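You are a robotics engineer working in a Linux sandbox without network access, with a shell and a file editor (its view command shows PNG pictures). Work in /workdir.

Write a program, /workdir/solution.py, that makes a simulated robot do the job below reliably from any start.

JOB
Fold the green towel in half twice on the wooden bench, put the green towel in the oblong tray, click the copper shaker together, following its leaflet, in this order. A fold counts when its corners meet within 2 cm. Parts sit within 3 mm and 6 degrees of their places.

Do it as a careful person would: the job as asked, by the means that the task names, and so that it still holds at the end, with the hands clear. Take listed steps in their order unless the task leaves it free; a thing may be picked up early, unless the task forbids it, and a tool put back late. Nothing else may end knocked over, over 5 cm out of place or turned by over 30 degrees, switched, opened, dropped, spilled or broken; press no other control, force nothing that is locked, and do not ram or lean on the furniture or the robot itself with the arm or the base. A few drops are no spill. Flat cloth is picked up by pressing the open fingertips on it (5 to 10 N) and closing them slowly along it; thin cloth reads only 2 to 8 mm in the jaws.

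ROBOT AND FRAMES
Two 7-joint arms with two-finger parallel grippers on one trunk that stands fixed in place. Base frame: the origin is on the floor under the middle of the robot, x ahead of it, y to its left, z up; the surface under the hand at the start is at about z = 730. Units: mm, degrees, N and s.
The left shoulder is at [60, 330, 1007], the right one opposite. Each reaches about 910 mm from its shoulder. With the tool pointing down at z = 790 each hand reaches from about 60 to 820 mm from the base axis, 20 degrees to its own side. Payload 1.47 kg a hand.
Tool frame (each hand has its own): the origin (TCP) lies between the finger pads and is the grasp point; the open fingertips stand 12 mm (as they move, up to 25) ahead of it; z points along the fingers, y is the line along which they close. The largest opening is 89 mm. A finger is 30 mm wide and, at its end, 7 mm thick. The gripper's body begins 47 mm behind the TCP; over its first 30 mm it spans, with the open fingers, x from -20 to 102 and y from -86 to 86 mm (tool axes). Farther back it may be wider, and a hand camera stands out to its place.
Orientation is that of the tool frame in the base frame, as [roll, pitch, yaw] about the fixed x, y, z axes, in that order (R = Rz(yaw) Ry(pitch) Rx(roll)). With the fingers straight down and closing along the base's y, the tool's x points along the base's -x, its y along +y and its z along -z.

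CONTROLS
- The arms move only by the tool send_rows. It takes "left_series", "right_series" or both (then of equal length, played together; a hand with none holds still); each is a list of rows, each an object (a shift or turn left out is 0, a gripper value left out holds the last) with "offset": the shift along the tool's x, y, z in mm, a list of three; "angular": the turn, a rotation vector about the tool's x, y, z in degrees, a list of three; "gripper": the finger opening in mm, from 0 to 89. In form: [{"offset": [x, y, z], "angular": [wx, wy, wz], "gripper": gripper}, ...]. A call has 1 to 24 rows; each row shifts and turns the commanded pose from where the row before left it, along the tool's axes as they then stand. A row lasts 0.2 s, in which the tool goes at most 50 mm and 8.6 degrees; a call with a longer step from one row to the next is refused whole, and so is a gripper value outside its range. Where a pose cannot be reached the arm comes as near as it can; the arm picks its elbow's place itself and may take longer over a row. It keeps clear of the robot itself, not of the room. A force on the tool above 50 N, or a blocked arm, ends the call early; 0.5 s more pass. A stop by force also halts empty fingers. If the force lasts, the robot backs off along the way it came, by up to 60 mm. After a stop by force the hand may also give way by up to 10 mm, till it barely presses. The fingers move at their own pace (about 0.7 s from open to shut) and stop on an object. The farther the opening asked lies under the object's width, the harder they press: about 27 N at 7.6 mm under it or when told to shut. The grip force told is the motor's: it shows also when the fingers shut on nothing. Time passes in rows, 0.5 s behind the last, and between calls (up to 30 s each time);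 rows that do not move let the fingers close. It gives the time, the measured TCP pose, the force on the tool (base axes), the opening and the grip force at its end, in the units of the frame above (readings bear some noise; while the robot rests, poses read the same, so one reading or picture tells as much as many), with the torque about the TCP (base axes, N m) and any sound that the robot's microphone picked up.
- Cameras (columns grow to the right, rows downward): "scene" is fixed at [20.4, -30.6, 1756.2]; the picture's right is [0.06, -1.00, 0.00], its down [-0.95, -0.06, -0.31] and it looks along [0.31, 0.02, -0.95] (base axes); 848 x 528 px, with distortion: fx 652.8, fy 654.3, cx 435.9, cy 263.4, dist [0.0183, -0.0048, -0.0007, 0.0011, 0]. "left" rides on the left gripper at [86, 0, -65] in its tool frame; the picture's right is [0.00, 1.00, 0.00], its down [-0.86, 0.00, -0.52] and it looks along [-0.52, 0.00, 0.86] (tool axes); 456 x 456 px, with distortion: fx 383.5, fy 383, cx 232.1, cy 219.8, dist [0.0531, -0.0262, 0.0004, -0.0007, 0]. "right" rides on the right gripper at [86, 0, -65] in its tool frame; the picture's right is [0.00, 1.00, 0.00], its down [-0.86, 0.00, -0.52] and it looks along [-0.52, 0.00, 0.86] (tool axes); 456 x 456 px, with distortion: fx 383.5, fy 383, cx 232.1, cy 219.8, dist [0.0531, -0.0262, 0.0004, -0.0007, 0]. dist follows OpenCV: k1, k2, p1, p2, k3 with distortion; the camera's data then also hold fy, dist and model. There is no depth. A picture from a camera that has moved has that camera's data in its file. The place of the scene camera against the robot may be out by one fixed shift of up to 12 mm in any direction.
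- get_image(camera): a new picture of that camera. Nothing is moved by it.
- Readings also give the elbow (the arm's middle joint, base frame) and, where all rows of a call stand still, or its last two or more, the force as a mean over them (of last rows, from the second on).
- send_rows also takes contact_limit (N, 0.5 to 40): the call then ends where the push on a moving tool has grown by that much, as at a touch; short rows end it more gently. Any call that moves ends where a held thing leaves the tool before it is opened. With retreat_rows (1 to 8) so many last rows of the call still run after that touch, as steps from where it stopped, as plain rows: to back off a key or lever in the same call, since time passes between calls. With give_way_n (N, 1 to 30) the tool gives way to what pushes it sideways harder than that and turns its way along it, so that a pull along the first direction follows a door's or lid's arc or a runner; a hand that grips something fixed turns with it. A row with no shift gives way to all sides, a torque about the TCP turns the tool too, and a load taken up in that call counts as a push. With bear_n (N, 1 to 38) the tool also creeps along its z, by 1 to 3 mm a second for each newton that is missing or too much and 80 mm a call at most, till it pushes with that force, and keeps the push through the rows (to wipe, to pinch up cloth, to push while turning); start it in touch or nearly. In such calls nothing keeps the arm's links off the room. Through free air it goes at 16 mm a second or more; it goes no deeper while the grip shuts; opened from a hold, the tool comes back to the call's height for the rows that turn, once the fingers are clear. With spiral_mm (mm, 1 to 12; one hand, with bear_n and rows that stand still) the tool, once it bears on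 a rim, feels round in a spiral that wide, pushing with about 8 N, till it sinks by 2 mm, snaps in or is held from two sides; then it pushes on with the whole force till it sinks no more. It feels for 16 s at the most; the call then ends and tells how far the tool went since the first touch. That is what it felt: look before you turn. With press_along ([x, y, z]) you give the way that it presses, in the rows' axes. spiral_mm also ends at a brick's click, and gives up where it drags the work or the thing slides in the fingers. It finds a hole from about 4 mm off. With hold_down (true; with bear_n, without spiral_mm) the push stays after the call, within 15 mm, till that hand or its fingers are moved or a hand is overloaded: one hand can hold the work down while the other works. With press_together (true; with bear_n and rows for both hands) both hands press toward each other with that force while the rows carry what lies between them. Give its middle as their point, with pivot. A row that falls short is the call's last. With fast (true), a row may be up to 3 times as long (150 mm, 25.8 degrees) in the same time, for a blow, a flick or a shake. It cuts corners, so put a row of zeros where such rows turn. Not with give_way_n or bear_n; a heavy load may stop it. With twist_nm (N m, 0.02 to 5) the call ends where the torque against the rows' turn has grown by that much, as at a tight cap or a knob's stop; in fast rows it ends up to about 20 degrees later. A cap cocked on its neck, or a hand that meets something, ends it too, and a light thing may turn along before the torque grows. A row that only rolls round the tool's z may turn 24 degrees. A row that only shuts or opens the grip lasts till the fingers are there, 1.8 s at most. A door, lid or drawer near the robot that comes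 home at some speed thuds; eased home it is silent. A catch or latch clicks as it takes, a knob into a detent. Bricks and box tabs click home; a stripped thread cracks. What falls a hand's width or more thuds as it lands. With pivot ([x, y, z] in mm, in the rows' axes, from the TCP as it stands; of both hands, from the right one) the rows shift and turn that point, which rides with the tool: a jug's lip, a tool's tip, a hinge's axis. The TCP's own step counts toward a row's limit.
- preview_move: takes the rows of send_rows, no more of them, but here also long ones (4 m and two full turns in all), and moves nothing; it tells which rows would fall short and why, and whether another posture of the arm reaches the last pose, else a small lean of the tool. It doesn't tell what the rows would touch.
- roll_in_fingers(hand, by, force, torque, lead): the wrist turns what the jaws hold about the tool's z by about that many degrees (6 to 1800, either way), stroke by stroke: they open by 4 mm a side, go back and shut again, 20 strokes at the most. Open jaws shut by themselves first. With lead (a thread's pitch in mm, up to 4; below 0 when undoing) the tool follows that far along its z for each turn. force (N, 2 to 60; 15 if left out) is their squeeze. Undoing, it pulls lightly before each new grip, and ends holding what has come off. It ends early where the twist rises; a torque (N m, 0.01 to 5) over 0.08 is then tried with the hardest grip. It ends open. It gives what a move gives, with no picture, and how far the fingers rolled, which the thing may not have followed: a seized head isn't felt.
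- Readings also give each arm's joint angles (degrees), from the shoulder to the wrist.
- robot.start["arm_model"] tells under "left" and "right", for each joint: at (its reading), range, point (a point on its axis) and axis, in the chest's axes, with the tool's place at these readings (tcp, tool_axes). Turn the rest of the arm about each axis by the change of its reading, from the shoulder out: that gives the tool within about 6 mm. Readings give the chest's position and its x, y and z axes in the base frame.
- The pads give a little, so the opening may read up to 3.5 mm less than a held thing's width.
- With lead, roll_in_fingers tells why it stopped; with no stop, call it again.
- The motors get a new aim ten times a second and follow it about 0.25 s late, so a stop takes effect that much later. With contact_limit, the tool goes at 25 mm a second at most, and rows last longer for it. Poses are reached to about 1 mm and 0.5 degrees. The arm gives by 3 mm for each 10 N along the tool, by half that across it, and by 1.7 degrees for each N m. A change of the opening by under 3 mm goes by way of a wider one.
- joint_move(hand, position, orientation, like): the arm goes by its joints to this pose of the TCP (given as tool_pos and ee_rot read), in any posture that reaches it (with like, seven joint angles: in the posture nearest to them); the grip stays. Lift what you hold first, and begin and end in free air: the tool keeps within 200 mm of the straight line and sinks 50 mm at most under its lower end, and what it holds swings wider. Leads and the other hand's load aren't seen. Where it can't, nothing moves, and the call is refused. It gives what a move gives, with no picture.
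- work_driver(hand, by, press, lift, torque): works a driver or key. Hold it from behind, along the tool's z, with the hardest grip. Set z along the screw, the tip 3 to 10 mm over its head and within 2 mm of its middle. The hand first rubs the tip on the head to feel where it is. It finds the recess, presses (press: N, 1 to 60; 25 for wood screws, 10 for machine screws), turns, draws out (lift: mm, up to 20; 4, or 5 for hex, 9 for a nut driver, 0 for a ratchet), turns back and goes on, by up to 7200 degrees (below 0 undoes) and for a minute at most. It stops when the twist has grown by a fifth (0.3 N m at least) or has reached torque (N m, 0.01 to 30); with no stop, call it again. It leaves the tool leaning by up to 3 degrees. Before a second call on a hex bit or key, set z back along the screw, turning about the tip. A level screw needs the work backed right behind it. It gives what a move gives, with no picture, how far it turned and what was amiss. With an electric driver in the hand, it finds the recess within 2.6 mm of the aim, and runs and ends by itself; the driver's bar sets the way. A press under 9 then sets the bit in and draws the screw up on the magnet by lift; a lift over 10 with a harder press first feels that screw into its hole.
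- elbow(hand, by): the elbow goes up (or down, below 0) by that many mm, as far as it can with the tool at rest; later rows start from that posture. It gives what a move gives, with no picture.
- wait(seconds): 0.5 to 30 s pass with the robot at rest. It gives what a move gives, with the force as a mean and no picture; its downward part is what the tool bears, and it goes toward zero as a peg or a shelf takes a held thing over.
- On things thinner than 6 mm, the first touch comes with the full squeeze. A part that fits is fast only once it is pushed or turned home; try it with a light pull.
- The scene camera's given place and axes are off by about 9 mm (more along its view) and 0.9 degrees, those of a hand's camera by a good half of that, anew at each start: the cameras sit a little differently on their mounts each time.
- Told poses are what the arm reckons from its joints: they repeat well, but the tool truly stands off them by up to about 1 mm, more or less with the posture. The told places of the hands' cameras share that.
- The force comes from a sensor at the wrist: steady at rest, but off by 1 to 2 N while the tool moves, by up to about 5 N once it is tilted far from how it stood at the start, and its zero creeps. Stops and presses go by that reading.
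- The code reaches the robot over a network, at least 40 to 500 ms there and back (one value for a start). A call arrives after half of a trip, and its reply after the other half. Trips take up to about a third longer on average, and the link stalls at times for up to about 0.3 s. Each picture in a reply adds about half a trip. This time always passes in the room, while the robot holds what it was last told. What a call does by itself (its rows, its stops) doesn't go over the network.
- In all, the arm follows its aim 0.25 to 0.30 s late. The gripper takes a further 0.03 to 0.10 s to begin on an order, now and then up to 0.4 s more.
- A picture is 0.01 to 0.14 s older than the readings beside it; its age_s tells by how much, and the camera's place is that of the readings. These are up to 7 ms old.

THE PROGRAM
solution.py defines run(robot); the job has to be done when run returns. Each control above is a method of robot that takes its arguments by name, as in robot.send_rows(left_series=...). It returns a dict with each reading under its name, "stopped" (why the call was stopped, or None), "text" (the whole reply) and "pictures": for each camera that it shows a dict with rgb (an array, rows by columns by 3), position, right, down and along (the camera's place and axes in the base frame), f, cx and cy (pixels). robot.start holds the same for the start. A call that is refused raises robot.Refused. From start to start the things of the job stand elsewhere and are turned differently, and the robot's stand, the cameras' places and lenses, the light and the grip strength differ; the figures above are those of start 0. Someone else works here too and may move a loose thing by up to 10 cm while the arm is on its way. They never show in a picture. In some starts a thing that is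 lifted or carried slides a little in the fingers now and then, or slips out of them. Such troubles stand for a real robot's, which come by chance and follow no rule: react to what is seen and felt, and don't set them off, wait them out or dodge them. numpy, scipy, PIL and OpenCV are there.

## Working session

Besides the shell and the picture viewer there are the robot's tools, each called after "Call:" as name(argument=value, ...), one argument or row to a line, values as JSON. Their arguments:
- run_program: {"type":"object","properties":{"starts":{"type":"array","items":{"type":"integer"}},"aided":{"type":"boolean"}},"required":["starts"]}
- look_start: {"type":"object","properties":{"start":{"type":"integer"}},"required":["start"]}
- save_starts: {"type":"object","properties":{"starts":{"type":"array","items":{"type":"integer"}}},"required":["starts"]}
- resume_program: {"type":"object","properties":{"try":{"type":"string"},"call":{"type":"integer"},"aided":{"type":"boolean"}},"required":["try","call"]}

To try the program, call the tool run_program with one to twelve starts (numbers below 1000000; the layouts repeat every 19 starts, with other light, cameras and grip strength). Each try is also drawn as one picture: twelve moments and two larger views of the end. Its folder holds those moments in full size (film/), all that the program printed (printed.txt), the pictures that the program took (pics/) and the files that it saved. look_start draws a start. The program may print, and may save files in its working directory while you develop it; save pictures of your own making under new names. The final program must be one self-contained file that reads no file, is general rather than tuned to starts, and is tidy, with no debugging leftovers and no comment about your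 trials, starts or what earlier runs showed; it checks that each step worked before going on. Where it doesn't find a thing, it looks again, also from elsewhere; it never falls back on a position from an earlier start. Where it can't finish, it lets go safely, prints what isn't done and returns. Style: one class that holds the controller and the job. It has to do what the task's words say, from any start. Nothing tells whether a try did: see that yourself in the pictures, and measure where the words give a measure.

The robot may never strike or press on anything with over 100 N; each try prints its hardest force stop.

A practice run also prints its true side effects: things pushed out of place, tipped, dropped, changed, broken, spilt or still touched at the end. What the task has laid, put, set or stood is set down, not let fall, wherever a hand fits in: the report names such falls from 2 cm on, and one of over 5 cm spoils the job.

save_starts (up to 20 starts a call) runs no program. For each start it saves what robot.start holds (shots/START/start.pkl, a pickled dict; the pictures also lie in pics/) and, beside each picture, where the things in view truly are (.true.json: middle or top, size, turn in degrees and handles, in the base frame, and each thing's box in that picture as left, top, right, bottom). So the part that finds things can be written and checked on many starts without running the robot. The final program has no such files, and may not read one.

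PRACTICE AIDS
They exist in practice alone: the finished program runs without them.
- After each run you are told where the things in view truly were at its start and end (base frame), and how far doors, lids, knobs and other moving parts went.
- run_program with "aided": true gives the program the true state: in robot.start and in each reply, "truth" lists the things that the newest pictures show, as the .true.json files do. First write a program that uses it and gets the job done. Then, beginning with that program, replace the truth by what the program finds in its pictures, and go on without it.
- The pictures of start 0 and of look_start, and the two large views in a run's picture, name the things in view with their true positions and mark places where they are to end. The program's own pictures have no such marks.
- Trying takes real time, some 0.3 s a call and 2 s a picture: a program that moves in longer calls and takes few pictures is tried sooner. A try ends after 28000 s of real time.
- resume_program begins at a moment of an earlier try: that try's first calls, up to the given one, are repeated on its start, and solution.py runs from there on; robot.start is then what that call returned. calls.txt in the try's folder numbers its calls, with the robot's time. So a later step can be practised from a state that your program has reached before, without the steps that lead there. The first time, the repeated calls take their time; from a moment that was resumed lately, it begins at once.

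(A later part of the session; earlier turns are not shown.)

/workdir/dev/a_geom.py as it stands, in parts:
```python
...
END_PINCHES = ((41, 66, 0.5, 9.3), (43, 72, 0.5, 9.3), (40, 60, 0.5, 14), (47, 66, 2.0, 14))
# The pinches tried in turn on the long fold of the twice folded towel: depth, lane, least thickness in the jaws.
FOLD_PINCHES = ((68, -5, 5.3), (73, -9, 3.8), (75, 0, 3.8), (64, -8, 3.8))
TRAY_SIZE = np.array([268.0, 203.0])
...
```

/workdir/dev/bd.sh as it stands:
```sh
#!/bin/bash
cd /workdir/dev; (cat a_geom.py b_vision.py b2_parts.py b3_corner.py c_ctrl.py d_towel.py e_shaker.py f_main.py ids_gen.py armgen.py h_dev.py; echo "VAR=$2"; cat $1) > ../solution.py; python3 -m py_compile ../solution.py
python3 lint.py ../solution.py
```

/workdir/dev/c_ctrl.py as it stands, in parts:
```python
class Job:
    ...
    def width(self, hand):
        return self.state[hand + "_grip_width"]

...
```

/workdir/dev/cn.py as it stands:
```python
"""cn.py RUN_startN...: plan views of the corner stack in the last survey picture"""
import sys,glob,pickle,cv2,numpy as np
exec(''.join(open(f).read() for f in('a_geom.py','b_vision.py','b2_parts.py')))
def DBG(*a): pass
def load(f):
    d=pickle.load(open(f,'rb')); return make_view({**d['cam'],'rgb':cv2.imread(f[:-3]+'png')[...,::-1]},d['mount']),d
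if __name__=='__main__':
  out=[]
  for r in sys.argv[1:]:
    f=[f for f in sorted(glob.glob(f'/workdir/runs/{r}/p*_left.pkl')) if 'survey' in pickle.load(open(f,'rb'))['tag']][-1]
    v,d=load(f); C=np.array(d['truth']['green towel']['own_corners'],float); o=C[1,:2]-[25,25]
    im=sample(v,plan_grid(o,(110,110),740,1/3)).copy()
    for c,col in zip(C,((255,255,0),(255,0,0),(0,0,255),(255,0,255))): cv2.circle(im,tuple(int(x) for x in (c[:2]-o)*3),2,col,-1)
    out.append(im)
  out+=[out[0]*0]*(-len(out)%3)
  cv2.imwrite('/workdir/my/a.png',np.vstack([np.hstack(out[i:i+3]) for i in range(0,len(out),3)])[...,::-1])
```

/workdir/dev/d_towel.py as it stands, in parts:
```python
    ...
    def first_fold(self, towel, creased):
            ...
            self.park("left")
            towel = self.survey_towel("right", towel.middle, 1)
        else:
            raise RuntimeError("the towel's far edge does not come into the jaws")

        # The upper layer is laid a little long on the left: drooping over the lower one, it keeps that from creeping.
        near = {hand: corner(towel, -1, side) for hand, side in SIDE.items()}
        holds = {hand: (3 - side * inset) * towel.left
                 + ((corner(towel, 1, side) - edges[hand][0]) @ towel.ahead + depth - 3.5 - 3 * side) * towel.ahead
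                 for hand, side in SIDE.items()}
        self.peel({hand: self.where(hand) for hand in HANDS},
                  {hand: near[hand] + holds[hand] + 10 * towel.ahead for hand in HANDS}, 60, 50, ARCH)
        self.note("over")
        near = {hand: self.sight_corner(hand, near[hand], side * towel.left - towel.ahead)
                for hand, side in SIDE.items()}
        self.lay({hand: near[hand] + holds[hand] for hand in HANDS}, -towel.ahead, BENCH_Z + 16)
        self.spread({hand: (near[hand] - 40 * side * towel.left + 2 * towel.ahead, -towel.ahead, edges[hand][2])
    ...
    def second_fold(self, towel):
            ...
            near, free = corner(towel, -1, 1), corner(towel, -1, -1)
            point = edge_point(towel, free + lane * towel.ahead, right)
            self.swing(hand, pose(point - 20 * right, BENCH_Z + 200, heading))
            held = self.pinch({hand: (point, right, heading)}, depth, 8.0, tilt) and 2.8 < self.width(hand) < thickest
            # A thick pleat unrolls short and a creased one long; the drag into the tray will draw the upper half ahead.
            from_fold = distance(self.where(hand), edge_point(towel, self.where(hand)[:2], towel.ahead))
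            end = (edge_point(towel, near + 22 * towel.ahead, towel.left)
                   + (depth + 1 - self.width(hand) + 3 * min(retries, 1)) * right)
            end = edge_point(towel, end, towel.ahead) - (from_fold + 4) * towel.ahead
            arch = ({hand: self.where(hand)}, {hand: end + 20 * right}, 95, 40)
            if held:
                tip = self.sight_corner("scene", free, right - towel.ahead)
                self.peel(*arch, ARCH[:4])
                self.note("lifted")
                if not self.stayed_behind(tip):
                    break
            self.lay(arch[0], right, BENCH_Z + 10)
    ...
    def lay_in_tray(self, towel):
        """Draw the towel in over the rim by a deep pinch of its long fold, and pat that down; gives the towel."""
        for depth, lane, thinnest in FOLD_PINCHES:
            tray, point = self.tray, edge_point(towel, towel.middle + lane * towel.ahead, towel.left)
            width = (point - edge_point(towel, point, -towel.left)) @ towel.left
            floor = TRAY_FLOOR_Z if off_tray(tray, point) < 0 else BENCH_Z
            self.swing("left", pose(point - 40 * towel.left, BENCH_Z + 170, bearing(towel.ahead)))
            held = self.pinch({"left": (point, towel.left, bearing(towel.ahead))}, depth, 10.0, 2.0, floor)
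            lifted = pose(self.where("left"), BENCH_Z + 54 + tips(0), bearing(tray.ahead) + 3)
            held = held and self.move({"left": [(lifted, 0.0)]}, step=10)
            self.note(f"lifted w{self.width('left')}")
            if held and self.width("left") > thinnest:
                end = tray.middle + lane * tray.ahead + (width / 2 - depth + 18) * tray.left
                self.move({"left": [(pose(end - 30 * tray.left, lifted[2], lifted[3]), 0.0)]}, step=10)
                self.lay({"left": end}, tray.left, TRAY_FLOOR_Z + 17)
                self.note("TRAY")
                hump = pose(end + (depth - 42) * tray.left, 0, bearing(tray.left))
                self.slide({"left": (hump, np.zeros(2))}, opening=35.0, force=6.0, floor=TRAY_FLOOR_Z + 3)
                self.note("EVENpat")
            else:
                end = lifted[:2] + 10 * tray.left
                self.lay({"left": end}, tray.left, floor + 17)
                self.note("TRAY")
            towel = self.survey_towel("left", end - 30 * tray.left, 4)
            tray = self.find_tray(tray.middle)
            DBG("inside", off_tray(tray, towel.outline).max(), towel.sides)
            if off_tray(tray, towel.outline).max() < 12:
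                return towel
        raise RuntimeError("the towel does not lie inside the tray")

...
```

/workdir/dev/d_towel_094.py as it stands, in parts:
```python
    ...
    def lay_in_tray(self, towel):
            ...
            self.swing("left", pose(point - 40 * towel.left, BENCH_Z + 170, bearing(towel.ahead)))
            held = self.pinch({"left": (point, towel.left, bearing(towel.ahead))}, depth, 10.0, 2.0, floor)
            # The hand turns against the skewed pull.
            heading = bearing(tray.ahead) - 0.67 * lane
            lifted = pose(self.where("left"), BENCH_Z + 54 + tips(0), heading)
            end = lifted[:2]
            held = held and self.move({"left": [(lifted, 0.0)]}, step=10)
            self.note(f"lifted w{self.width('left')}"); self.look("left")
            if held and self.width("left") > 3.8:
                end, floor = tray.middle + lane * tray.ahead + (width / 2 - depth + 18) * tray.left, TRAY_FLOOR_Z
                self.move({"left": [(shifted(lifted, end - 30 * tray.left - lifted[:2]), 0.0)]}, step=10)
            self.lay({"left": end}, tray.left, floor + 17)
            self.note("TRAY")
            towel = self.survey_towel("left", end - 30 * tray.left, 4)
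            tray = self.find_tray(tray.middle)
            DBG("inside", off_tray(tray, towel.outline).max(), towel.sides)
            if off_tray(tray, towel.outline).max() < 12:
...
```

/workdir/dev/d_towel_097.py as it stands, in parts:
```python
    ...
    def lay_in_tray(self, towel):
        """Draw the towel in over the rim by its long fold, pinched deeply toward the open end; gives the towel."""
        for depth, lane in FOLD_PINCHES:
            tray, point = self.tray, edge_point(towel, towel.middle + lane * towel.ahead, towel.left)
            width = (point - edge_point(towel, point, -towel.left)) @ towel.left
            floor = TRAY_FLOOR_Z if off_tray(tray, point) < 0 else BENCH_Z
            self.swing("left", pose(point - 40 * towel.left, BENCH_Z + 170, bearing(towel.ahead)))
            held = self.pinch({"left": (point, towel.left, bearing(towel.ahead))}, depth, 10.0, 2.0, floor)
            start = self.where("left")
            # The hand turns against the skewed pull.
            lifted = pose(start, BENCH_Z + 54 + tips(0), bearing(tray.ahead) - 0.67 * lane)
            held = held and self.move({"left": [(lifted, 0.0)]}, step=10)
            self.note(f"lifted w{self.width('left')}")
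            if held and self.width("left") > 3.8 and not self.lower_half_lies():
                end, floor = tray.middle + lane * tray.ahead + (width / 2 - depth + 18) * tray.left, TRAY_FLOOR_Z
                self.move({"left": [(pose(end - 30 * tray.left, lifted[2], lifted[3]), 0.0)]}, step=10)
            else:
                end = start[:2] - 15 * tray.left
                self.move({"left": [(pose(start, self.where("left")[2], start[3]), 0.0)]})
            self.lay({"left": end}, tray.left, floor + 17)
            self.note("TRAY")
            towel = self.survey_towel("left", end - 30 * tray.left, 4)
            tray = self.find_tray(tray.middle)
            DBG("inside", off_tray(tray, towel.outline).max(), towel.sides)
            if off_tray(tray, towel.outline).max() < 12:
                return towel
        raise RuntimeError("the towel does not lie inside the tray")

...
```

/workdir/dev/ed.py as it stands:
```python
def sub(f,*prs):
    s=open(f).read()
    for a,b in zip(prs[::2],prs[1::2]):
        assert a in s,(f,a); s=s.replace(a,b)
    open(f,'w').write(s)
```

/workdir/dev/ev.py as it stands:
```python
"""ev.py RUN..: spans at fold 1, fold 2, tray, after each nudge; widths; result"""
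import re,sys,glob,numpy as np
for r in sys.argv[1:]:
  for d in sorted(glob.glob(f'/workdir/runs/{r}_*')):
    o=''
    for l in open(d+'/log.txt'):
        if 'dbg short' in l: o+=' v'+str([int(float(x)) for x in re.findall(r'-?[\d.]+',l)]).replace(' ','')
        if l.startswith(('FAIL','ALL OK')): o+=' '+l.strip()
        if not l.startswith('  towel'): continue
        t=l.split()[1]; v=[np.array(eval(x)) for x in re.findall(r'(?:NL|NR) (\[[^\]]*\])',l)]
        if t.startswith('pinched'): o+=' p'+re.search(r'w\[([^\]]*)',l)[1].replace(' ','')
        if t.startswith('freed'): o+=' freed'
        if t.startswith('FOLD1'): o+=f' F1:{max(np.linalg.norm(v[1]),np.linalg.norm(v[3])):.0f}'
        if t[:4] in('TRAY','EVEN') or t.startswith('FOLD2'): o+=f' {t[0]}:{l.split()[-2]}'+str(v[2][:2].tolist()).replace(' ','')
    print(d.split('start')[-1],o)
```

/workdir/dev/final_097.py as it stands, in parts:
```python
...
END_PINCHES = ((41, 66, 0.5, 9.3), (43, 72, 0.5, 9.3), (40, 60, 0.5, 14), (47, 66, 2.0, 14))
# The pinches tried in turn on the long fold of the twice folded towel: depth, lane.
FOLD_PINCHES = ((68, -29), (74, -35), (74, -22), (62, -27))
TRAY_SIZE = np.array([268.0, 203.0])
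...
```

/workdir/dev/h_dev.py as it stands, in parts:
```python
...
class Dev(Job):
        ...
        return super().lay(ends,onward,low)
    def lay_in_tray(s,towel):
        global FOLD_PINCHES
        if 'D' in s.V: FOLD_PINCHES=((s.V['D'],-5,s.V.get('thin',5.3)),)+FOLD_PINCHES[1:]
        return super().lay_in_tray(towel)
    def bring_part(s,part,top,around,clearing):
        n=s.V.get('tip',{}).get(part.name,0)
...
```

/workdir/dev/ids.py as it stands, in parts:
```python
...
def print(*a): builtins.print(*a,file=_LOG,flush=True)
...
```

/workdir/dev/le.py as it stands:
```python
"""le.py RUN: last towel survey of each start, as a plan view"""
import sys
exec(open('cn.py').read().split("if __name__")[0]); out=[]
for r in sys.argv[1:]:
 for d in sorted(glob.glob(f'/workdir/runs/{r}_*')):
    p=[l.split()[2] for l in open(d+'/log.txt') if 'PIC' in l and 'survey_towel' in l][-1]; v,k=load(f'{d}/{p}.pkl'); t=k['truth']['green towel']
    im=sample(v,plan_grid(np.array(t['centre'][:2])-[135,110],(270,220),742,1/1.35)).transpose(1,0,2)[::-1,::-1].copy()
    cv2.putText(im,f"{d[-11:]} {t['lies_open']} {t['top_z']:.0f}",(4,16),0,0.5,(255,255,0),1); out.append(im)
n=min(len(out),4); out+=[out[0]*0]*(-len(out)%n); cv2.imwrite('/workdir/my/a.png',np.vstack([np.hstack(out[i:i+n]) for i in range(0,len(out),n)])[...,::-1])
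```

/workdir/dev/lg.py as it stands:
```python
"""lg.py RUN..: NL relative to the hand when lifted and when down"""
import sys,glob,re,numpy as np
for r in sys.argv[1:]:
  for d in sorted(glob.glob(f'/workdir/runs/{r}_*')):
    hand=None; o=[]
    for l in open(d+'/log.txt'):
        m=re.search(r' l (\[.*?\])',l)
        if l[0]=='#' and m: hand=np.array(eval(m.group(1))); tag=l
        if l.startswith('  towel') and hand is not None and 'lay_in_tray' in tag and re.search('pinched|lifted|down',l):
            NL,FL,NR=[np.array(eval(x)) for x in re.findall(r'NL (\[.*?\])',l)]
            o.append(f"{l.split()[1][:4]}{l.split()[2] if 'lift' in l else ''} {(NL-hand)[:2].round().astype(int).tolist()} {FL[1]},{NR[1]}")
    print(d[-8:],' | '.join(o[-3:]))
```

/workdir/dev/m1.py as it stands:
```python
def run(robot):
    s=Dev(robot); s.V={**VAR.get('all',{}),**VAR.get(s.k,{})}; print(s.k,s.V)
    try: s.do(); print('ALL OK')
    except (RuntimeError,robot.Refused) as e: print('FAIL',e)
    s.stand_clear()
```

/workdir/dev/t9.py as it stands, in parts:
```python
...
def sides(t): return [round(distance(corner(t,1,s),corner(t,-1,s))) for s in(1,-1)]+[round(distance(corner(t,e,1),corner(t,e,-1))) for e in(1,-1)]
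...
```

```bash
cd /workdir/dev; python3 ev.py 124; python3 s3.py 124; python3 lg.py 124; python3 le.py 124;  grep "  towel\|dbg " ../runs/124_start102/log.txt | cut -c3-130 | tail -32
```

```text
101  p3.6,4.8 F1:11 p7.2 F:13[-6,-6] p12.3 T:10[5,-3] E:9[2,-2] v[-8,-6] ALL OK
102  p2.8,2.8 F1:13 p11.2 p4.4 F:16[-5,-11] p6.8 T:30[1,28] E:34[-4,27] v[-5,-26] E:29[1,1] v[-8,-9] ALL OK
103  p4.3,5.1 F1:10 p6.6 F:12[-4,-5] p11.7 T:10[2,6] E:10[1,6] v[-9,-5] ALL OK
104  p5.2,2.8 F1:14 p5.2 F:8[-1,-2] p11.2 T:16[-3,13] E:16[-4,13] v[-4,-18] E:8[-1,-2] v[-7,-5] ALL OK
107  p2.4,2.9 F1:10 p6.1 F:17[-13,-9] p9.9 T:11[7,-3] E:11[5,-4] v[-10,-4] ALL OK
108  p2.9,2.9 F1:9 p6.1 F:12[-1,-8] p8.3 T:11[3,7] E:11[2,7] v[-8,-5] ALL OK
123  p3.5,2.9 F1:10 p8.4 F:9[-1,-5] p7.7 T:12[-2,9] E:11[-4,8] v[-5,-10] ALL OK
142  p4.8,4.8 F1:13 p6.3 F:21[-18,-6] p9.6 T:14[7,-5] E:14[6,-6] v[-13,-2] ALL OK
25  p3.2,2.9 F1:16 p6.8 F:11[4,1] p9.4 T:12[-7,6] E:15[-11,7] v[-8,-8] ALL OK
47  p2.6,2.6 F1:12 p7.6 F:12[-2,4] p11.9 T:12[-4,-1] E:13[-5,-1] v[-9,-5] ALL OK
69  p4.8,2.9 F1:13 p7.9 F:10[2,3] p9.6 T:12[-6,2] E:13[-7,1] v[-10,-3] ALL OK
85  p2.7,2.7 F1:7 p6.2 F:8[-4,-2] p12.9 T:8[4,-4] E:8[3,-4] v[-6,-4] ALL OK
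124_101  w4.8 flap 23 hand 33 F1  -8 vis  -5 | F2  -8 -11  -6 s13 | pre  -8 -10  -7 w12.3 | end  -2  -3  -2 s 9
124_102  w2.8 flap 31 hand 26 F1  -3 vis  -3 | F2  -3  -6  -5 s16 | pre  -4  -6  -5 w 6.8 | end  30  26  27 s34
124_103  w5.1 flap 18 hand 32 F1  -5 vis  -4 | F2  -6  -9  -4 s12 | pre  -6  -9  -5 w11.7 | end   2   4   6 s10
124_104  w2.8 flap 29 hand 31 F1   0 vis  -4 | F2   0  -6  -1 s 8 | pre   0  -5  -1 w11.2 | end  13   9  13 s16
124_107  w2.9 flap 24 hand 32 F1  -8 vis  -3 | F2  -8 -13 -13 s17 | pre  -8 -13 -14 w 9.9 | end   1  -3  -4 s11
124_108  w2.9 flap 19 hand 34 F1  -1 vis  -6 | F2  -1  -2  -1 s12 | pre  -1  -2  -1 w 8.3 | end   3   3   7 s11
124_123  w2.9 flap 23 hand 30 F1  -2 vis  -5 | F2  -3  -3  -1 s 9 | pre  -3  -3  -1 w 7.7 | end   6   8   8 s11
124_142  w4.8 flap 17 hand 32 F1 -11 vis  -3 | F2 -13 -20 -18 s21 | pre -12 -20 -18 w 9.6 | end  -3  -6  -6 s14
124_25   w2.9 flap 24 hand 30 F1  -3 vis  -3 | F2  -3  -3   4 s11 | pre  -3  -3   4 w 9.4 | end   0  -1   7 s15
124_47   w2.6 flap 19 hand 30 F1  -5 vis  -2 | F2  -5  -7  -2 s12 | pre  -6  -8  -3 w11.9 | end  -1  -3  -1 s13
124_69   w2.9 flap 27 hand 32 F1  -2 vis  -3 | F2  -2  -2   2 s10 | pre  -2  -2   2 w 9.6 | end  -2  -3   1 s13
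124_85   w2.7 flap 20 hand 29 F1  -6 vis  -5 | F2  -6  -3  -4 s 8 | pre  -5  -3  -3 w12.9 | end  -2  -3  -4 s 8
[ 3.3 22.9 31.  -4.5 -3.9 -4.8 -7.1 -4.1 12.4 -4.8 -7.  -4.3 10.1  3.8  2.3  4.3 13.8]
[0.9 4.2 2.1 3.1 1.2 3.5 5.2 5.9 3.7 3.3 5.2 6.  1.8 9.  8.5 8.9 6.5]
[-5.9  4.7 -1.6 10.  -2.7  9.9  8.5  8.4 -7.1  9.8  8.6  8.4 -3.5  4.4  5.1  6.6  2.4]
start101 liftw11.6 [-98, -64] -9,-11
start102 liftw5.2 [-98, -66] -2,-6
start103 liftw11.7 [-98, -76] -6,-5
start104 liftw5.2 [-93, -58] 1,-4
start107 liftw8.0 [-98, -62] -8,-15
start108 liftw5.1 [-100, -58] 0,0
start123 liftw6.4 [-95, -59] -3,-3
start142 liftw5.1 [-99, -54] -12,-17
_start25 liftw8.3 [-96, -47] -4,0
_start47 liftw11.6 [-89, -70] -6,-6
_start69 liftw6.0 [-93, -56] -2,0
_start85 liftw10.9 [-97, -67] -7,-8
towel opened NL [379, 348, 731] FL-NL [-2, 2, 9] NR-NL [-40, -420, 0] FR-NR [-2, 11, 11] top 748 open 0.53 span 424 424
towel FOLD1 NL [380, 348, 731] FL-NL [-3, 3, 5] NR-NL [-41, -419, 0] FR-NR [-4, 10, 7] top 746 open 0.53 span 424 424
 dbg sides [298.05 299.13 417.02] [147.65 143.38 423.71]
 dbg room [  0. -10.] 47.0 41.53
towel slid ((0.0, -10.0), (0.0, -10.0)) NL [381, 339, 731] FL-NL [-3, 3, 5] NR-NL [-42, -420, 0] FR-NR [-4, 10, 7] top 746 open 
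towel pinched w[11.2] NL [380, 335, 731] FL-NL [-3, 3, 5] NR-NL [-26, -415, 7] FR-NR [-1, 10, 19] top 762 open 0.5 span 419 419
towel down NL [380, 335, 731] FL-NL [-3, 3, 5] NR-NL [-28, -411, 8] FR-NR [-1, 9, 17] top 764 open 0.5 span 415 415
towel opened NL [380, 335, 731] FL-NL [-3, 3, 5] NR-NL [-36, -417, 0] FR-NR [-5, 10, 7] top 750 open 0.51 span 421 421
towel pinched w[4.4] NL [380, 334, 731] FL-NL [-3, 3, 5] NR-NL [-16, -412, 0] FR-NR [-4, 7, 24] top 757 open 0.49 span 415 415
towel lifted NL [380, 335, 731] FL-NL [-3, 3, 5] NR-NL [8, -354, 62] FR-NR [-20, 11, 29] top 824 open 0.42 span 362 357
 dbg rest 999
towel down NL [380, 338, 731] FL-NL [-3, 3, 2] NR-NL [12, -81, 9] FR-NR [-7, 38, 38] top 778 open 0.27 span 86 85
towel opened NL [380, 338, 731] FL-NL [-3, 3, 2] NR-NL [-2, -18, 23] FR-NR [-1, 15, -19] top 763 open 0.27 span 30 21
towel FOLD2 NL [384, 342, 731] FL-NL [-3, 3, 2] NR-NL [-5, -11, 9] FR-NR [-1, 9, -6] top 754 open 0.28 span 16 14
 dbg sides [148.49 146.51 211.4 ] [147.09 154.26 209.27]
 dbg tray 0.74
towel slid ((25.0, -63.0)) NL [360, 107, 731] FL-NL [-4, -4, 2] NR-NL [11, -5, 9] FR-NR [-9, -1, -6] top 754 open 0.27 span 17 1
towel pinched w[6.8] NL [366, 104, 731] FL-NL [-4, -5, 1] NR-NL [11, -9, 9] FR-NR [-9, 0, -6] top 773 open 0.21 span 17 16
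towel lifted w5.2 NL [361, 109, 731] FL-NL [-5, -2, 2] NR-NL [9, -6, 5] FR-NR [-8, 0, -2] top 816 open 0.19 span 15 15
towel down NL [376, 372, 735] FL-NL [-11, 27, 1] NR-NL [2, 27, 9] FR-NR [-9, -2, -6] top 791 open 0.23 span 29 29
towel opened NL [376, 372, 735] FL-NL [-12, 27, 1] NR-NL [1, 28, 9] FR-NR [-9, -3, -6] top 785 open 0.26 span 30 30
towel TRAY NL [376, 372, 735] FL-NL [-12, 27, 1] NR-NL [1, 28, 9] FR-NR [-9, -3, -6] top 785 open 0.26 span 30 30
towel slid ((0.0, 0.0)) NL [377, 371, 735] FL-NL [-16, 30, 0] NR-NL [-4, 27, 8] FR-NR [-8, -1, -5] top 770 open 0.27 span 34 34
towel EVENpat NL [377, 371, 735] FL-NL [-16, 30, 0] NR-NL [-4, 27, 8] FR-NR [-8, -1, -5] top 770 open 0.27 span 34 34
 dbg tray 0.77
 dbg inside -6.82 [193.93 206.   172.  ]
 dbg match 0.74
 dbg short [ -5.89 -26.82]
towel slid ((1.0, -28.0)) NL [378, 370, 735] FL-NL [-15, 25, 1] NR-NL [1, 1, 3] FR-NR [-9, 6, -2] top 766 open 0.25 span 29 29
towel EVEN NL [378, 370, 735] FL-NL [-15, 25, 1] NR-NL [1, 1, 3] FR-NR [-9, 6, -2] top 766 open 0.25 span 29 29
 dbg match 0.88
 dbg short [-8.71 -9.28]
```

View /workdir/my/a.png

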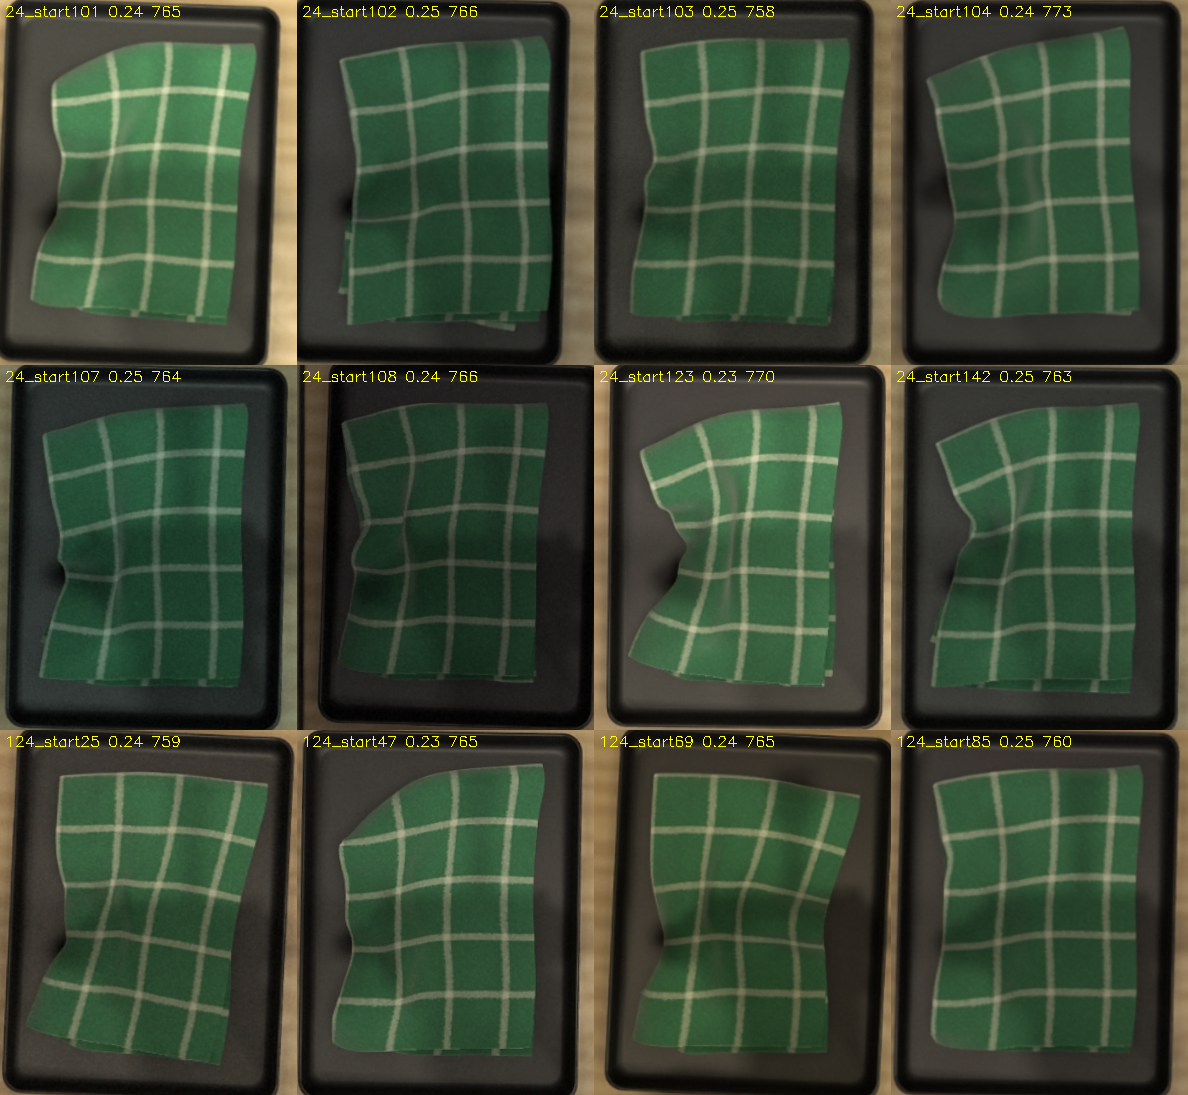

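```bash
cd /workdir/dev; cat > s4.py <<'E'
import sys,glob,re,numpy as np
rows=[];N=[]
for r in sys.argv[1:]:
  for d in sorted(glob.glob(f'/workdir/runs/{r}_*')):
    S={}; sides=[]; prev=None; hand=None; n2=0; txt=open(d+'/log.txt').read()
    for l in txt.split('\n'):
        m=re.search(r't=\S+ ([lr]) (\[.*?\])',l)
        if l[:1]=='#' and m: hand=(m[1],np.array(eval(m[2])))
        if 'dbg sides' in l: sides.append([float(x) for x in re.findall(r'[\d.]+',l)])
        if not l.startswith('  towel'): continue
        t=l.split()[1]; NL,FL,NR,FR=[np.array(eval(x)) for x in re.findall(r'(?:NL|NR) (\[[^\]]*\])',l)]; cur=dict(NL=NL,FL=FL,NR=NR,FR=FR,h=hand)
        if 'FOLD1' in S and 'FOLD2' not in S:
            if t.startswith('pinched'): S['pre']=prev; S['p']=cur; S['w']=eval(re.search(r'w(\[[^\]]*\])',l)[1])[0]; n2+=1
            if t.startswith('down'): S['down']=cur
            if t.startswith('opened'): S['op']=cur
        for k in('FOLD1','FOLD2'):
            if t.startswith(k): S.setdefault(k,cur)
        prev=cur
    if 'FOLD2' not in S or 'freed' in txt or n2>1: continue
    L=-S['pre']['NR'][:2]/np.linalg.norm(S['pre']['NR'][:2]); A=np.array([L[1],-L[0]]); x=lambda v:v[:2]@A; y=lambda v:v[:2]@L
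    rows.append([x(S['FOLD2']['NR']),x(S['FOLD2']['NR']+S['FOLD2']['FR']),x(S['pre']['FL']),x(S['pre']['FR']),y(S['pre']['FR']),sides[1][0],sides[1][1],S['w'],S['p']['h'][0]=='l',x(S['down']['h'][1]-S['p']['h'][1]),x(S['op']['NR']),x(S['FOLD2']['NL']-S['op']['NL'])]); N.append(d[14:])
A=np.array(rows,float); np.set_printoptions(precision=2,suppress=True,linewidth=150); print(len(A),'NR FR | FL FRo FRy sideL sideR w left handdx openedNR NLmove'); print(A.mean(0)); print(A.std(0)); C=np.corrcoef(A.T); print(C[:3]); print(C[9])
for cols in([9],[5,6],[5,6,7,8,9],[2,3],[2,3,9],[7,9],[7,8,9]):
    X=np.c_[A[:,cols]-A[:,cols].mean(0),np.ones(len(A))]; c=np.linalg.lstsq(X,A[:,:2],rcond=None)[0]; print(cols,c.T.round(2).tolist(),(A[:,:2]-X@c).std(0))
E
python3 s4.py 103 122 123 124; ls ../runs/113_start143
```

```text
42 NR FR | FL FRo FRy sideL sideR w left handdx openedNR NLmove
[ -4.55  -8.28  -6.36  -4.12   6.87 147.36 148.9    6.94   0.74  -5.77  -3.22   2.67]
[5.44 4.74 2.95 2.59 2.14 0.73 1.9  0.95 0.44 4.31 5.48 1.39]
[[ 1.    0.89  0.77 -0.57  0.84 -0.27  0.06  0.44 -0.2   0.92  0.97 -0.02]
 [ 0.89  1.    0.83 -0.24  0.73 -0.37 -0.21  0.41 -0.19  0.85  0.87 -0.13]
 [ 0.77  0.83  1.   -0.21  0.76 -0.26 -0.28  0.25 -0.13  0.75  0.74 -0.2 ]]
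[ 0.92  0.85  0.75 -0.64  0.86 -0.31  0.05  0.39 -0.1   1.    0.95 -0.04]
[9] [[1.16, -4.55], [0.93, -8.28]] [2.17 2.52]
[5, 6] [[-2.47, 0.5, -4.55], [-2.16, -0.22, -8.28]] [5.16 4.39]
[5, 6, 7, 8, 9] [[0.27, -0.08, 0.71, -1.68, 1.09, -4.55], [0.05, -0.72, 0.87, -1.67, 0.86, -8.28]] [1.99 2.01]
[2, 3] [[1.25, -0.9, -4.55], [1.31, -0.13, -8.28]] [2.64 2.61]
[2, 3, 9] [[0.41, -0.15, 0.89, -4.55], [0.28, 0.78, 1.08, -8.28]] [2.06 1.66]
[7, 9] [[0.57, 1.11, -4.55], [0.51, 0.89, -8.28]] [2.11 2.48]
[7, 8, 9] [[0.71, -1.59, 1.08, -4.55], [0.63, -1.35, 0.86, -8.28]] [2.   2.41]
calls.txt
film
film.png
pics
printed.txt
solution.py
```

```bash
cd /workdir/dev; cp d_towel.py d_towel_113.py; python3 - <<'E'
from ed import sub
sub('a_geom.py',"""# The pinches tried in turn on the long fold of the twice folded towel: depth, lane, least thickness in the jaws.
FOLD_PINCHES = ((68, -5, 5.3), (73, -9, 3.8), (75, 0, 3.8), (64, -8, 3.8))""","""# The pinches tried in turn on the long fold of the twice folded towel: depth, lane.
FOLD_PINCHES = ((74, -5), (72, -9), (75, 0), (64, -8))""")
sub('d_towel.py',"for depth, lane, thinnest in FOLD_PINCHES:","for depth, lane in FOLD_PINCHES:")
sub('d_towel.py','self.width("left") > thinnest:','self.width("left") > 3.8:')
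sub('d_towel.py',"depth, 10.0, 2.0, floor)","depth, 13.0, 2.0, floor)")
sub('d_towel.py',"depth - 3.5 - 3 * side","depth - 4.5 - 4 * side")
sub('d_towel.py',"(from_fold + 4)","(from_fold + 2)")
sub('h_dev.py',"""    def lay_in_tray(s,towel):
        global FOLD_PINCHES
        if 'D' in s.V: FOLD_PINCHES=((s.V['D'],-5,s.V.get('thin',5.3)),)+FOLD_PINCHES[1:]
        return super().lay_in_tray(towel)
""","")
E
./bd.sh m1.py "{'all':dict(shaker=0)}"; python3 mock.py 13 035 | tail -3
```

```text
mock calls 142
```

Call:
run_program(
  starts=[102,104,107,108,142,143,29,99,100,109,35,37],
  aided=true,
)

```text
start 102: the program ran to its end; ended at 281 s after 127 calls; force stops 0; side effects: none; picture: runs/125_start102/film.png
truly, at the start (base frame, mm): green towel middle [520.0, 128.0, 731.0], its own corners [[692.0, 332.0, 731.0], [393.0, 355.0, 731.0], [356.0, -66.0, 731.0], [654.0, -89.0, 732.0]], 100% lying open; wooden bench top [599.0, -151.0, 730.0], turned 90.0 degrees; tray top [474.0, 460.0, 734.0], turned -91.0 degrees; shaker boot middle [495.0, -143.0, 739.0], turned -98.0 degrees; shaker tin middle [571.0, -295.0, 774.0], turned -179.0 degrees; strainer middle [394.0, -156.0, 737.0], turned -144.0 degrees; shaker dome middle [632.0, -202.0, 751.0], turned 68.0 degrees; shaker cap middle [486.0, -279.0, 739.0], turned -117.0 degrees; blue box inner wall middle [478.0, -351.0, 731.0], turned to 0.0 degrees (shut 90.0, open 0.0); blue box wall top middle [478.0, -378.0, 731.0], turned to -0.0 degrees (shut 90.0, open 0.0); blue box front wall middle [478.0, -405.0, 731.0], turned to -0.0 degrees (shut 90.0, open 0.0); brandy middle [662.0, -329.0, 739.0], turned -90.0 degrees; blue box left front ear middle [594.0, -404.0, 731.0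], turned to -0.0 degrees (shut 90.0, open 0.0); blue box right front ear middle [363.0, -404.0, 731.0], turned to -0.0 degrees (shut 90.0, open 0.0); curacao middle [662.0, -434.0, 739.0], turned -90.0 degrees; blue box middle [478.0, -516.0, 731.0], turned -180.0 degrees
truly, at the end (base frame, mm): green towel middle [477.0, 461.0, 742.0], its own corners [[369.0, 400.0, 736.0], [375.0, 398.0, 735.0], [377.0, 408.0, 743.0], [365.0, 412.0, 738.0]], 25% lying open; wooden bench top [599.0, -151.0, 730.0], turned 90.0 degrees; tray top [474.0, 460.0, 734.0], turned -91.0 degrees; shaker boot middle [495.0, -143.0, 739.0], turned -98.0 degrees; shaker tin middle [571.0, -295.0, 774.0], turned -179.0 degrees; strainer middle [394.0, -156.0, 737.0], turned -144.0 degrees; shaker dome middle [632.0, -202.0, 751.0], turned 68.0 degrees; shaker cap middle [486.0, -279.0, 739.0], turned -117.0 degrees; blue box right side middle [363.0, -516.0, 731.0], turned to 0.0 degrees (shut 90.0, open 0.0); blue box right front ear middle [363.0, -404.0, 731.0], turned to -0.0 degrees (shut 90.0, open 0.0); blue box right back ear middle [363.0, -626.0, 731.0], turned to 0.0 degrees (shut 90.0, open 0.0); oblong tray middle [474.0, 460.0, 740.0], turned -91.0 degrees; blue box middle [478.0, -516.0, 731.0], turned -180.0 degrees; blue box front wall middle [478.0, -405.0, 731.0], turned to -0.0 degrees (shut 90.0, open 0.0); blue box wall top middle [478.0, -378.0, 731.0], turned to -0.0 degrees (shut 90.0, open 0.0); blue box inner wall middle [478.0, -351.0, 731.0], turned to 0.0 degrees (shut 90.0, open 0.0)
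truly, parts that move: blue box inner wall turns from 90 (shut) to 0 (open) degrees: 0 at the start, 0 to 0 on the way, 0 at the end; blue box wall top turns from 90 (shut) to 0 (open) degrees: -0 at the start, -0 to -0 on the way, -0 at the end; blue box front wall turns from 90 (shut) to 0 (open) degrees: -0 at the start, -0 to -0 on the way, -0 at the end; blue box left front ear turns from 90 (shut) to 0 (open) degrees: -0 at the start, -0 to -0 on the way, -0 at the end; blue box right front ear turns from 90 (shut) to 0 (open) degrees: -0 at the start, -0 to -0 on the way, -0 at the end; blue box right side turns from 90 (shut) to 0 (open) degrees: 0 at the start, 0 to 0 on the way, 0 at the end; blue box right back ear turns from 90 (shut) to 0 (open) degrees: 0 at the start, 0 to 0 on the way, 0 at the end; blue box back wall turns from 90 (shut) to 0 (open) degrees: -0 at the start, -0 to -0 on the way, -0 at the end

start 104: the program ran to its end; ended at 230 s after 116 calls; force stops 0; side effects: none; picture: runs/125_start104/film.png
truly, at the start (base frame, mm): green towel middle [534.0, 84.0, 731.0], its own corners [[697.0, 295.0, 731.0], [397.0, 305.0, 731.0], [378.0, -117.0, 731.0], [678.0, -127.0, 732.0]], 100% lying open; wooden bench top [649.0, -201.0, 730.0], turned 90.0 degrees; shaker boot middle [574.0, -214.0, 739.0], turned 88.0 degrees; shaker tin middle [545.0, -310.0, 774.0], turned -145.0 degrees; strainer middle [430.0, -239.0, 737.0], turned 93.0 degrees; shaker dome middle [692.0, -240.0, 751.0], turned 143.0 degrees; shaker cap middle [414.0, -318.0, 739.0], turned 138.0 degrees; blue box inner wall middle [528.0, -401.0, 731.0], turned to 0.0 degrees (shut 90.0, open 0.0); blue box wall top middle [528.0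, -428.0, 731.0], turned to -0.0 degrees (shut 90.0, open 0.0); blue box front wall middle [528.0, -455.0, 731.0], turned to -0.0 degrees (shut 90.0, open 0.0); brandy middle [712.0, -379.0, 739.0], turned -90.0 degrees; blue box left front ear middle [644.0, -454.0, 731.0], turned to -0.0 degrees (shut 90.0, open 0.0); blue box right front ear middle [413.0, -454.0, 731.0], turned to -0.0 degrees (shut 90.0, open 0.0); curacao middle [712.0, -484.0, 739.0], turned -90.0 degrees; blue box middle [528.0, -566.0, 731.0], turned -180.0 degrees; blue box left side middle [644.0, -566.0, 731.0], turned to 0.0 degrees (shut 90.0, open 0.0)
truly, at the end (base frame, mm): green towel middle [563.0, 419.0, 742.0], its own corners [[459.0, 359.0, 737.0], [462.0, 362.0, 735.0], [461.0, 360.0, 742.0], [454.0, 359.0, 738.0]], 23% lying open; wooden bench top [649.0, -201.0, 730.0], turned 90.0 degrees; tray top [560.0, 412.0, 734.0], turned -91.0 degrees; shaker boot middle [574.0, -214.0, 739.0], turned 88.0 degrees; shaker tin middle [545.0, -310.0, 774.0], turned -145.0 degrees; strainer middle [430.0, -239.0, 737.0], turned 93.0 degrees; shaker dome middle [692.0, -240.0, 751.0], turned 143.0 degrees; shaker cap middle [414.0, -318.0, 739.0], turned 138.0 degrees; blue box right front ear middle [413.0, -454.0, 731.0], turned to -0.0 degrees (shut 90.0, open 0.0); blue box right side middle [413.0, -566.0, 731.0], turned to 0.0 degrees (shut 90.0, open 0.0); blue box front wall middle [528.0, -455.0, 731.0], turned to -0.0 degrees (shut 90.0, open 0.0); blue box wall top middle [528.0, -428.0, 731.0], turned to -0.0 degrees (shut 90.0, open 0.0); ring handle middle [505.0, 630.0, 760.0], turned 90.0 degrees; blue box right back ear middle [413.0, -676.0, 731.0], turned to 0.0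 degrees (shut 90.0, open 0.0); blue box inner wall middle [528.0, -401.0, 731.0], turned to 0.0 degrees (shut 90.0, open 0.0); blue box middle [528.0, -566.0, 731.0], turned -180.0 degrees
truly, parts that move: blue box inner wall turns from 90 (shut) to 0 (open) degrees: 0 at the start, 0 to 0 on the way, 0 at the end; blue box wall top turns from 90 (shut) to 0 (open) degrees: -0 at the start, -0 to -0 on the way, -0 at the end; blue box front wall turns from 90 (shut) to 0 (open) degrees: -0 at the start, -0 to -0 on the way, -0 at the end; blue box left front ear turns from 90 (shut) to 0 (open) degrees: -0 at the start, -0 to -0 on the way, -0 at the end; blue box right front ear turns from 90 (shut) to 0 (open) degrees: -0 at the start, -0 to -0 on the way, -0 at the end; blue box left side turns from 90 (shut) to 0 (open) degrees: 0 at the start, 0 to 0 on the way, 0 at the end; blue box right side turns from 90 (shut) to 0 (open) degrees: 0 at the start, 0 to 0 on the way, 0 at the end; blue box back wall turns from 90 (shut) to 0 (open) degrees: -0 at the start, -0 to -0 on the way, -0 at the end

start 107: the program ran to its end; ended at 295 s after 132 calls; force stops 0; side effects: none; picture: runs/125_start107/film.png
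truly, at the start (base frame, mm): green towel middle [628.0, -33.0, 731.0], its own corners [[782.0, 183.0, 731.0], [483.0, 182.0, 731.0], [481.0, -240.0, 731.0], [780.0, -237.0, 737.0]], 100% lying open; wooden bench top [699.0, -301.0, 730.0], turned 90.0 degrees; tray top [627.0, 312.0, 734.0], turned -92.0 degrees; shaker boot middle [593.0, -330.0, 739.0], turned -48.0 degrees; shaker tin middle [471.0, -272.0, 774.0], turned -22.0 degrees; strainer middle [492.0, -374.0, 737.0], turned 16.0 degrees; shaker dome middle [708.0, -354.0, 751.0], turned 151.0 degrees; shaker cap middle [629.0, -421.0, 739.0], turned -102.0 degrees; blue box right front ear middle [463.0, -554.0, 731.0], turned to -0.0 degrees (shut 90.0, open 0.0); blue box inner wall middle [578.0, -501.0, 731.0], turned to 0.0 degrees (shut 90.0, open 0.0); blue box wall top middle [578.0, -528.0, 731.0], turned to -0.0 degrees (shut 90.0, open 0.0); blue box front wall middle [578.0, -555.0, 731.0], turned to -0.0 degrees (shut 90.0, open 0.0); blue box right side middle [463.0, -666.0, 731.0], turned to 0.0 degrees (shut 90.0, open 0.0)
truly, at the end (base frame, mm): green towel middle [628.0, 317.0, 743.0], its own corners [[521.0, 262.0, 737.0], [528.0, 259.0, 735.0], [528.0, 260.0, 742.0], [522.0, 260.0, 739.0]], 23% lying open; wooden bench top [699.0, -301.0, 730.0], turned 90.0 degrees; tray top [627.0, 312.0, 734.0], turned -92.0 degrees; shaker boot middle [593.0, -330.0, 739.0], turned -48.0 degrees; shaker tin middle [471.0, -272.0, 774.0], turned -22.0 degrees; strainer middle [492.0, -374.0, 737.0], turned 16.0 degrees; shaker dome middle [708.0, -354.0, 751.0], turned 151.0 degrees; shaker cap middle [629.0, -421.0, 739.0], turned -102.0 degrees; blue box right front ear middle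 [463.0, -554.0, 731.0], turned to -0.0 degrees (shut 90.0, open 0.0); ring handle middle [555.0, 530.0, 760.0], turned 90.0 degrees; blue box right side middle [463.0, -666.0, 731.0], turned to 0.0 degrees (shut 90.0, open 0.0); blue box inner wall middle [578.0, -501.0, 731.0], turned to 0.0 degrees (shut 90.0, open 0.0); blue box wall top middle [578.0, -528.0, 731.0], turned to -0.0 degrees (shut 90.0, open 0.0); blue box front wall middle [578.0, -555.0, 731.0], turned to -0.0 degrees (shut 90.0, open 0.0)
truly, parts that move: blue box right front ear turns from 90 (shut) to 0 (open) degrees: -0 at the start, -0 to -0 on the way, -0 at the end; blue box inner wall turns from 90 (shut) to 0 (open) degrees: 0 at the start, 0 to 0 on the way, 0 at the end; blue box wall top turns from 90 (shut) to 0 (open) degrees: -0 at the start, -0 to -0 on the way, -0 at the end; blue box front wall turns from 90 (shut) to 0 (open) degrees: -0 at the start, -0 to -0 on the way, -0 at the end; blue box right side turns from 90 (shut) to 0 (open) degrees: 0 at the start, 0 to 0 on the way, 0 at the end; blue box left front ear turns from 90 (shut) to 0 (open) degrees: -0 at the start, -0 to -0 on the way, -0 at the end

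start 108: the program ran to its end; ended at 274 s after 118 calls; force stops 0; side effects: none; picture: runs/125_start108/film.png
truly, at the start (base frame, mm): green towel middle [610.0, -12.0, 731.0], its own corners [[770.0, 201.0, 731.0], [470.0, 207.0, 731.0], [457.0, -215.0, 731.0], [757.0, -221.0, 732.0]], 100% lying open; wooden bench top [699.0, -301.0, 730.0], turned 90.0 degrees; tray top [557.0, 325.0, 734.0], turned -92.0 degrees; shaker boot middle [616.0, -306.0, 739.0], turned -133.0 degrees; shaker tin middle [642.0, -427.0, 774.0], turned -113.0 degrees; strainer middle [518.0, -366.0, 737.0], turned -82.0 degrees; shaker dome middle [738.0, -314.0, 751.0], turned 172.0 degrees; shaker cap middle [448.0, -403.0, 739.0], turned 95.0 degrees
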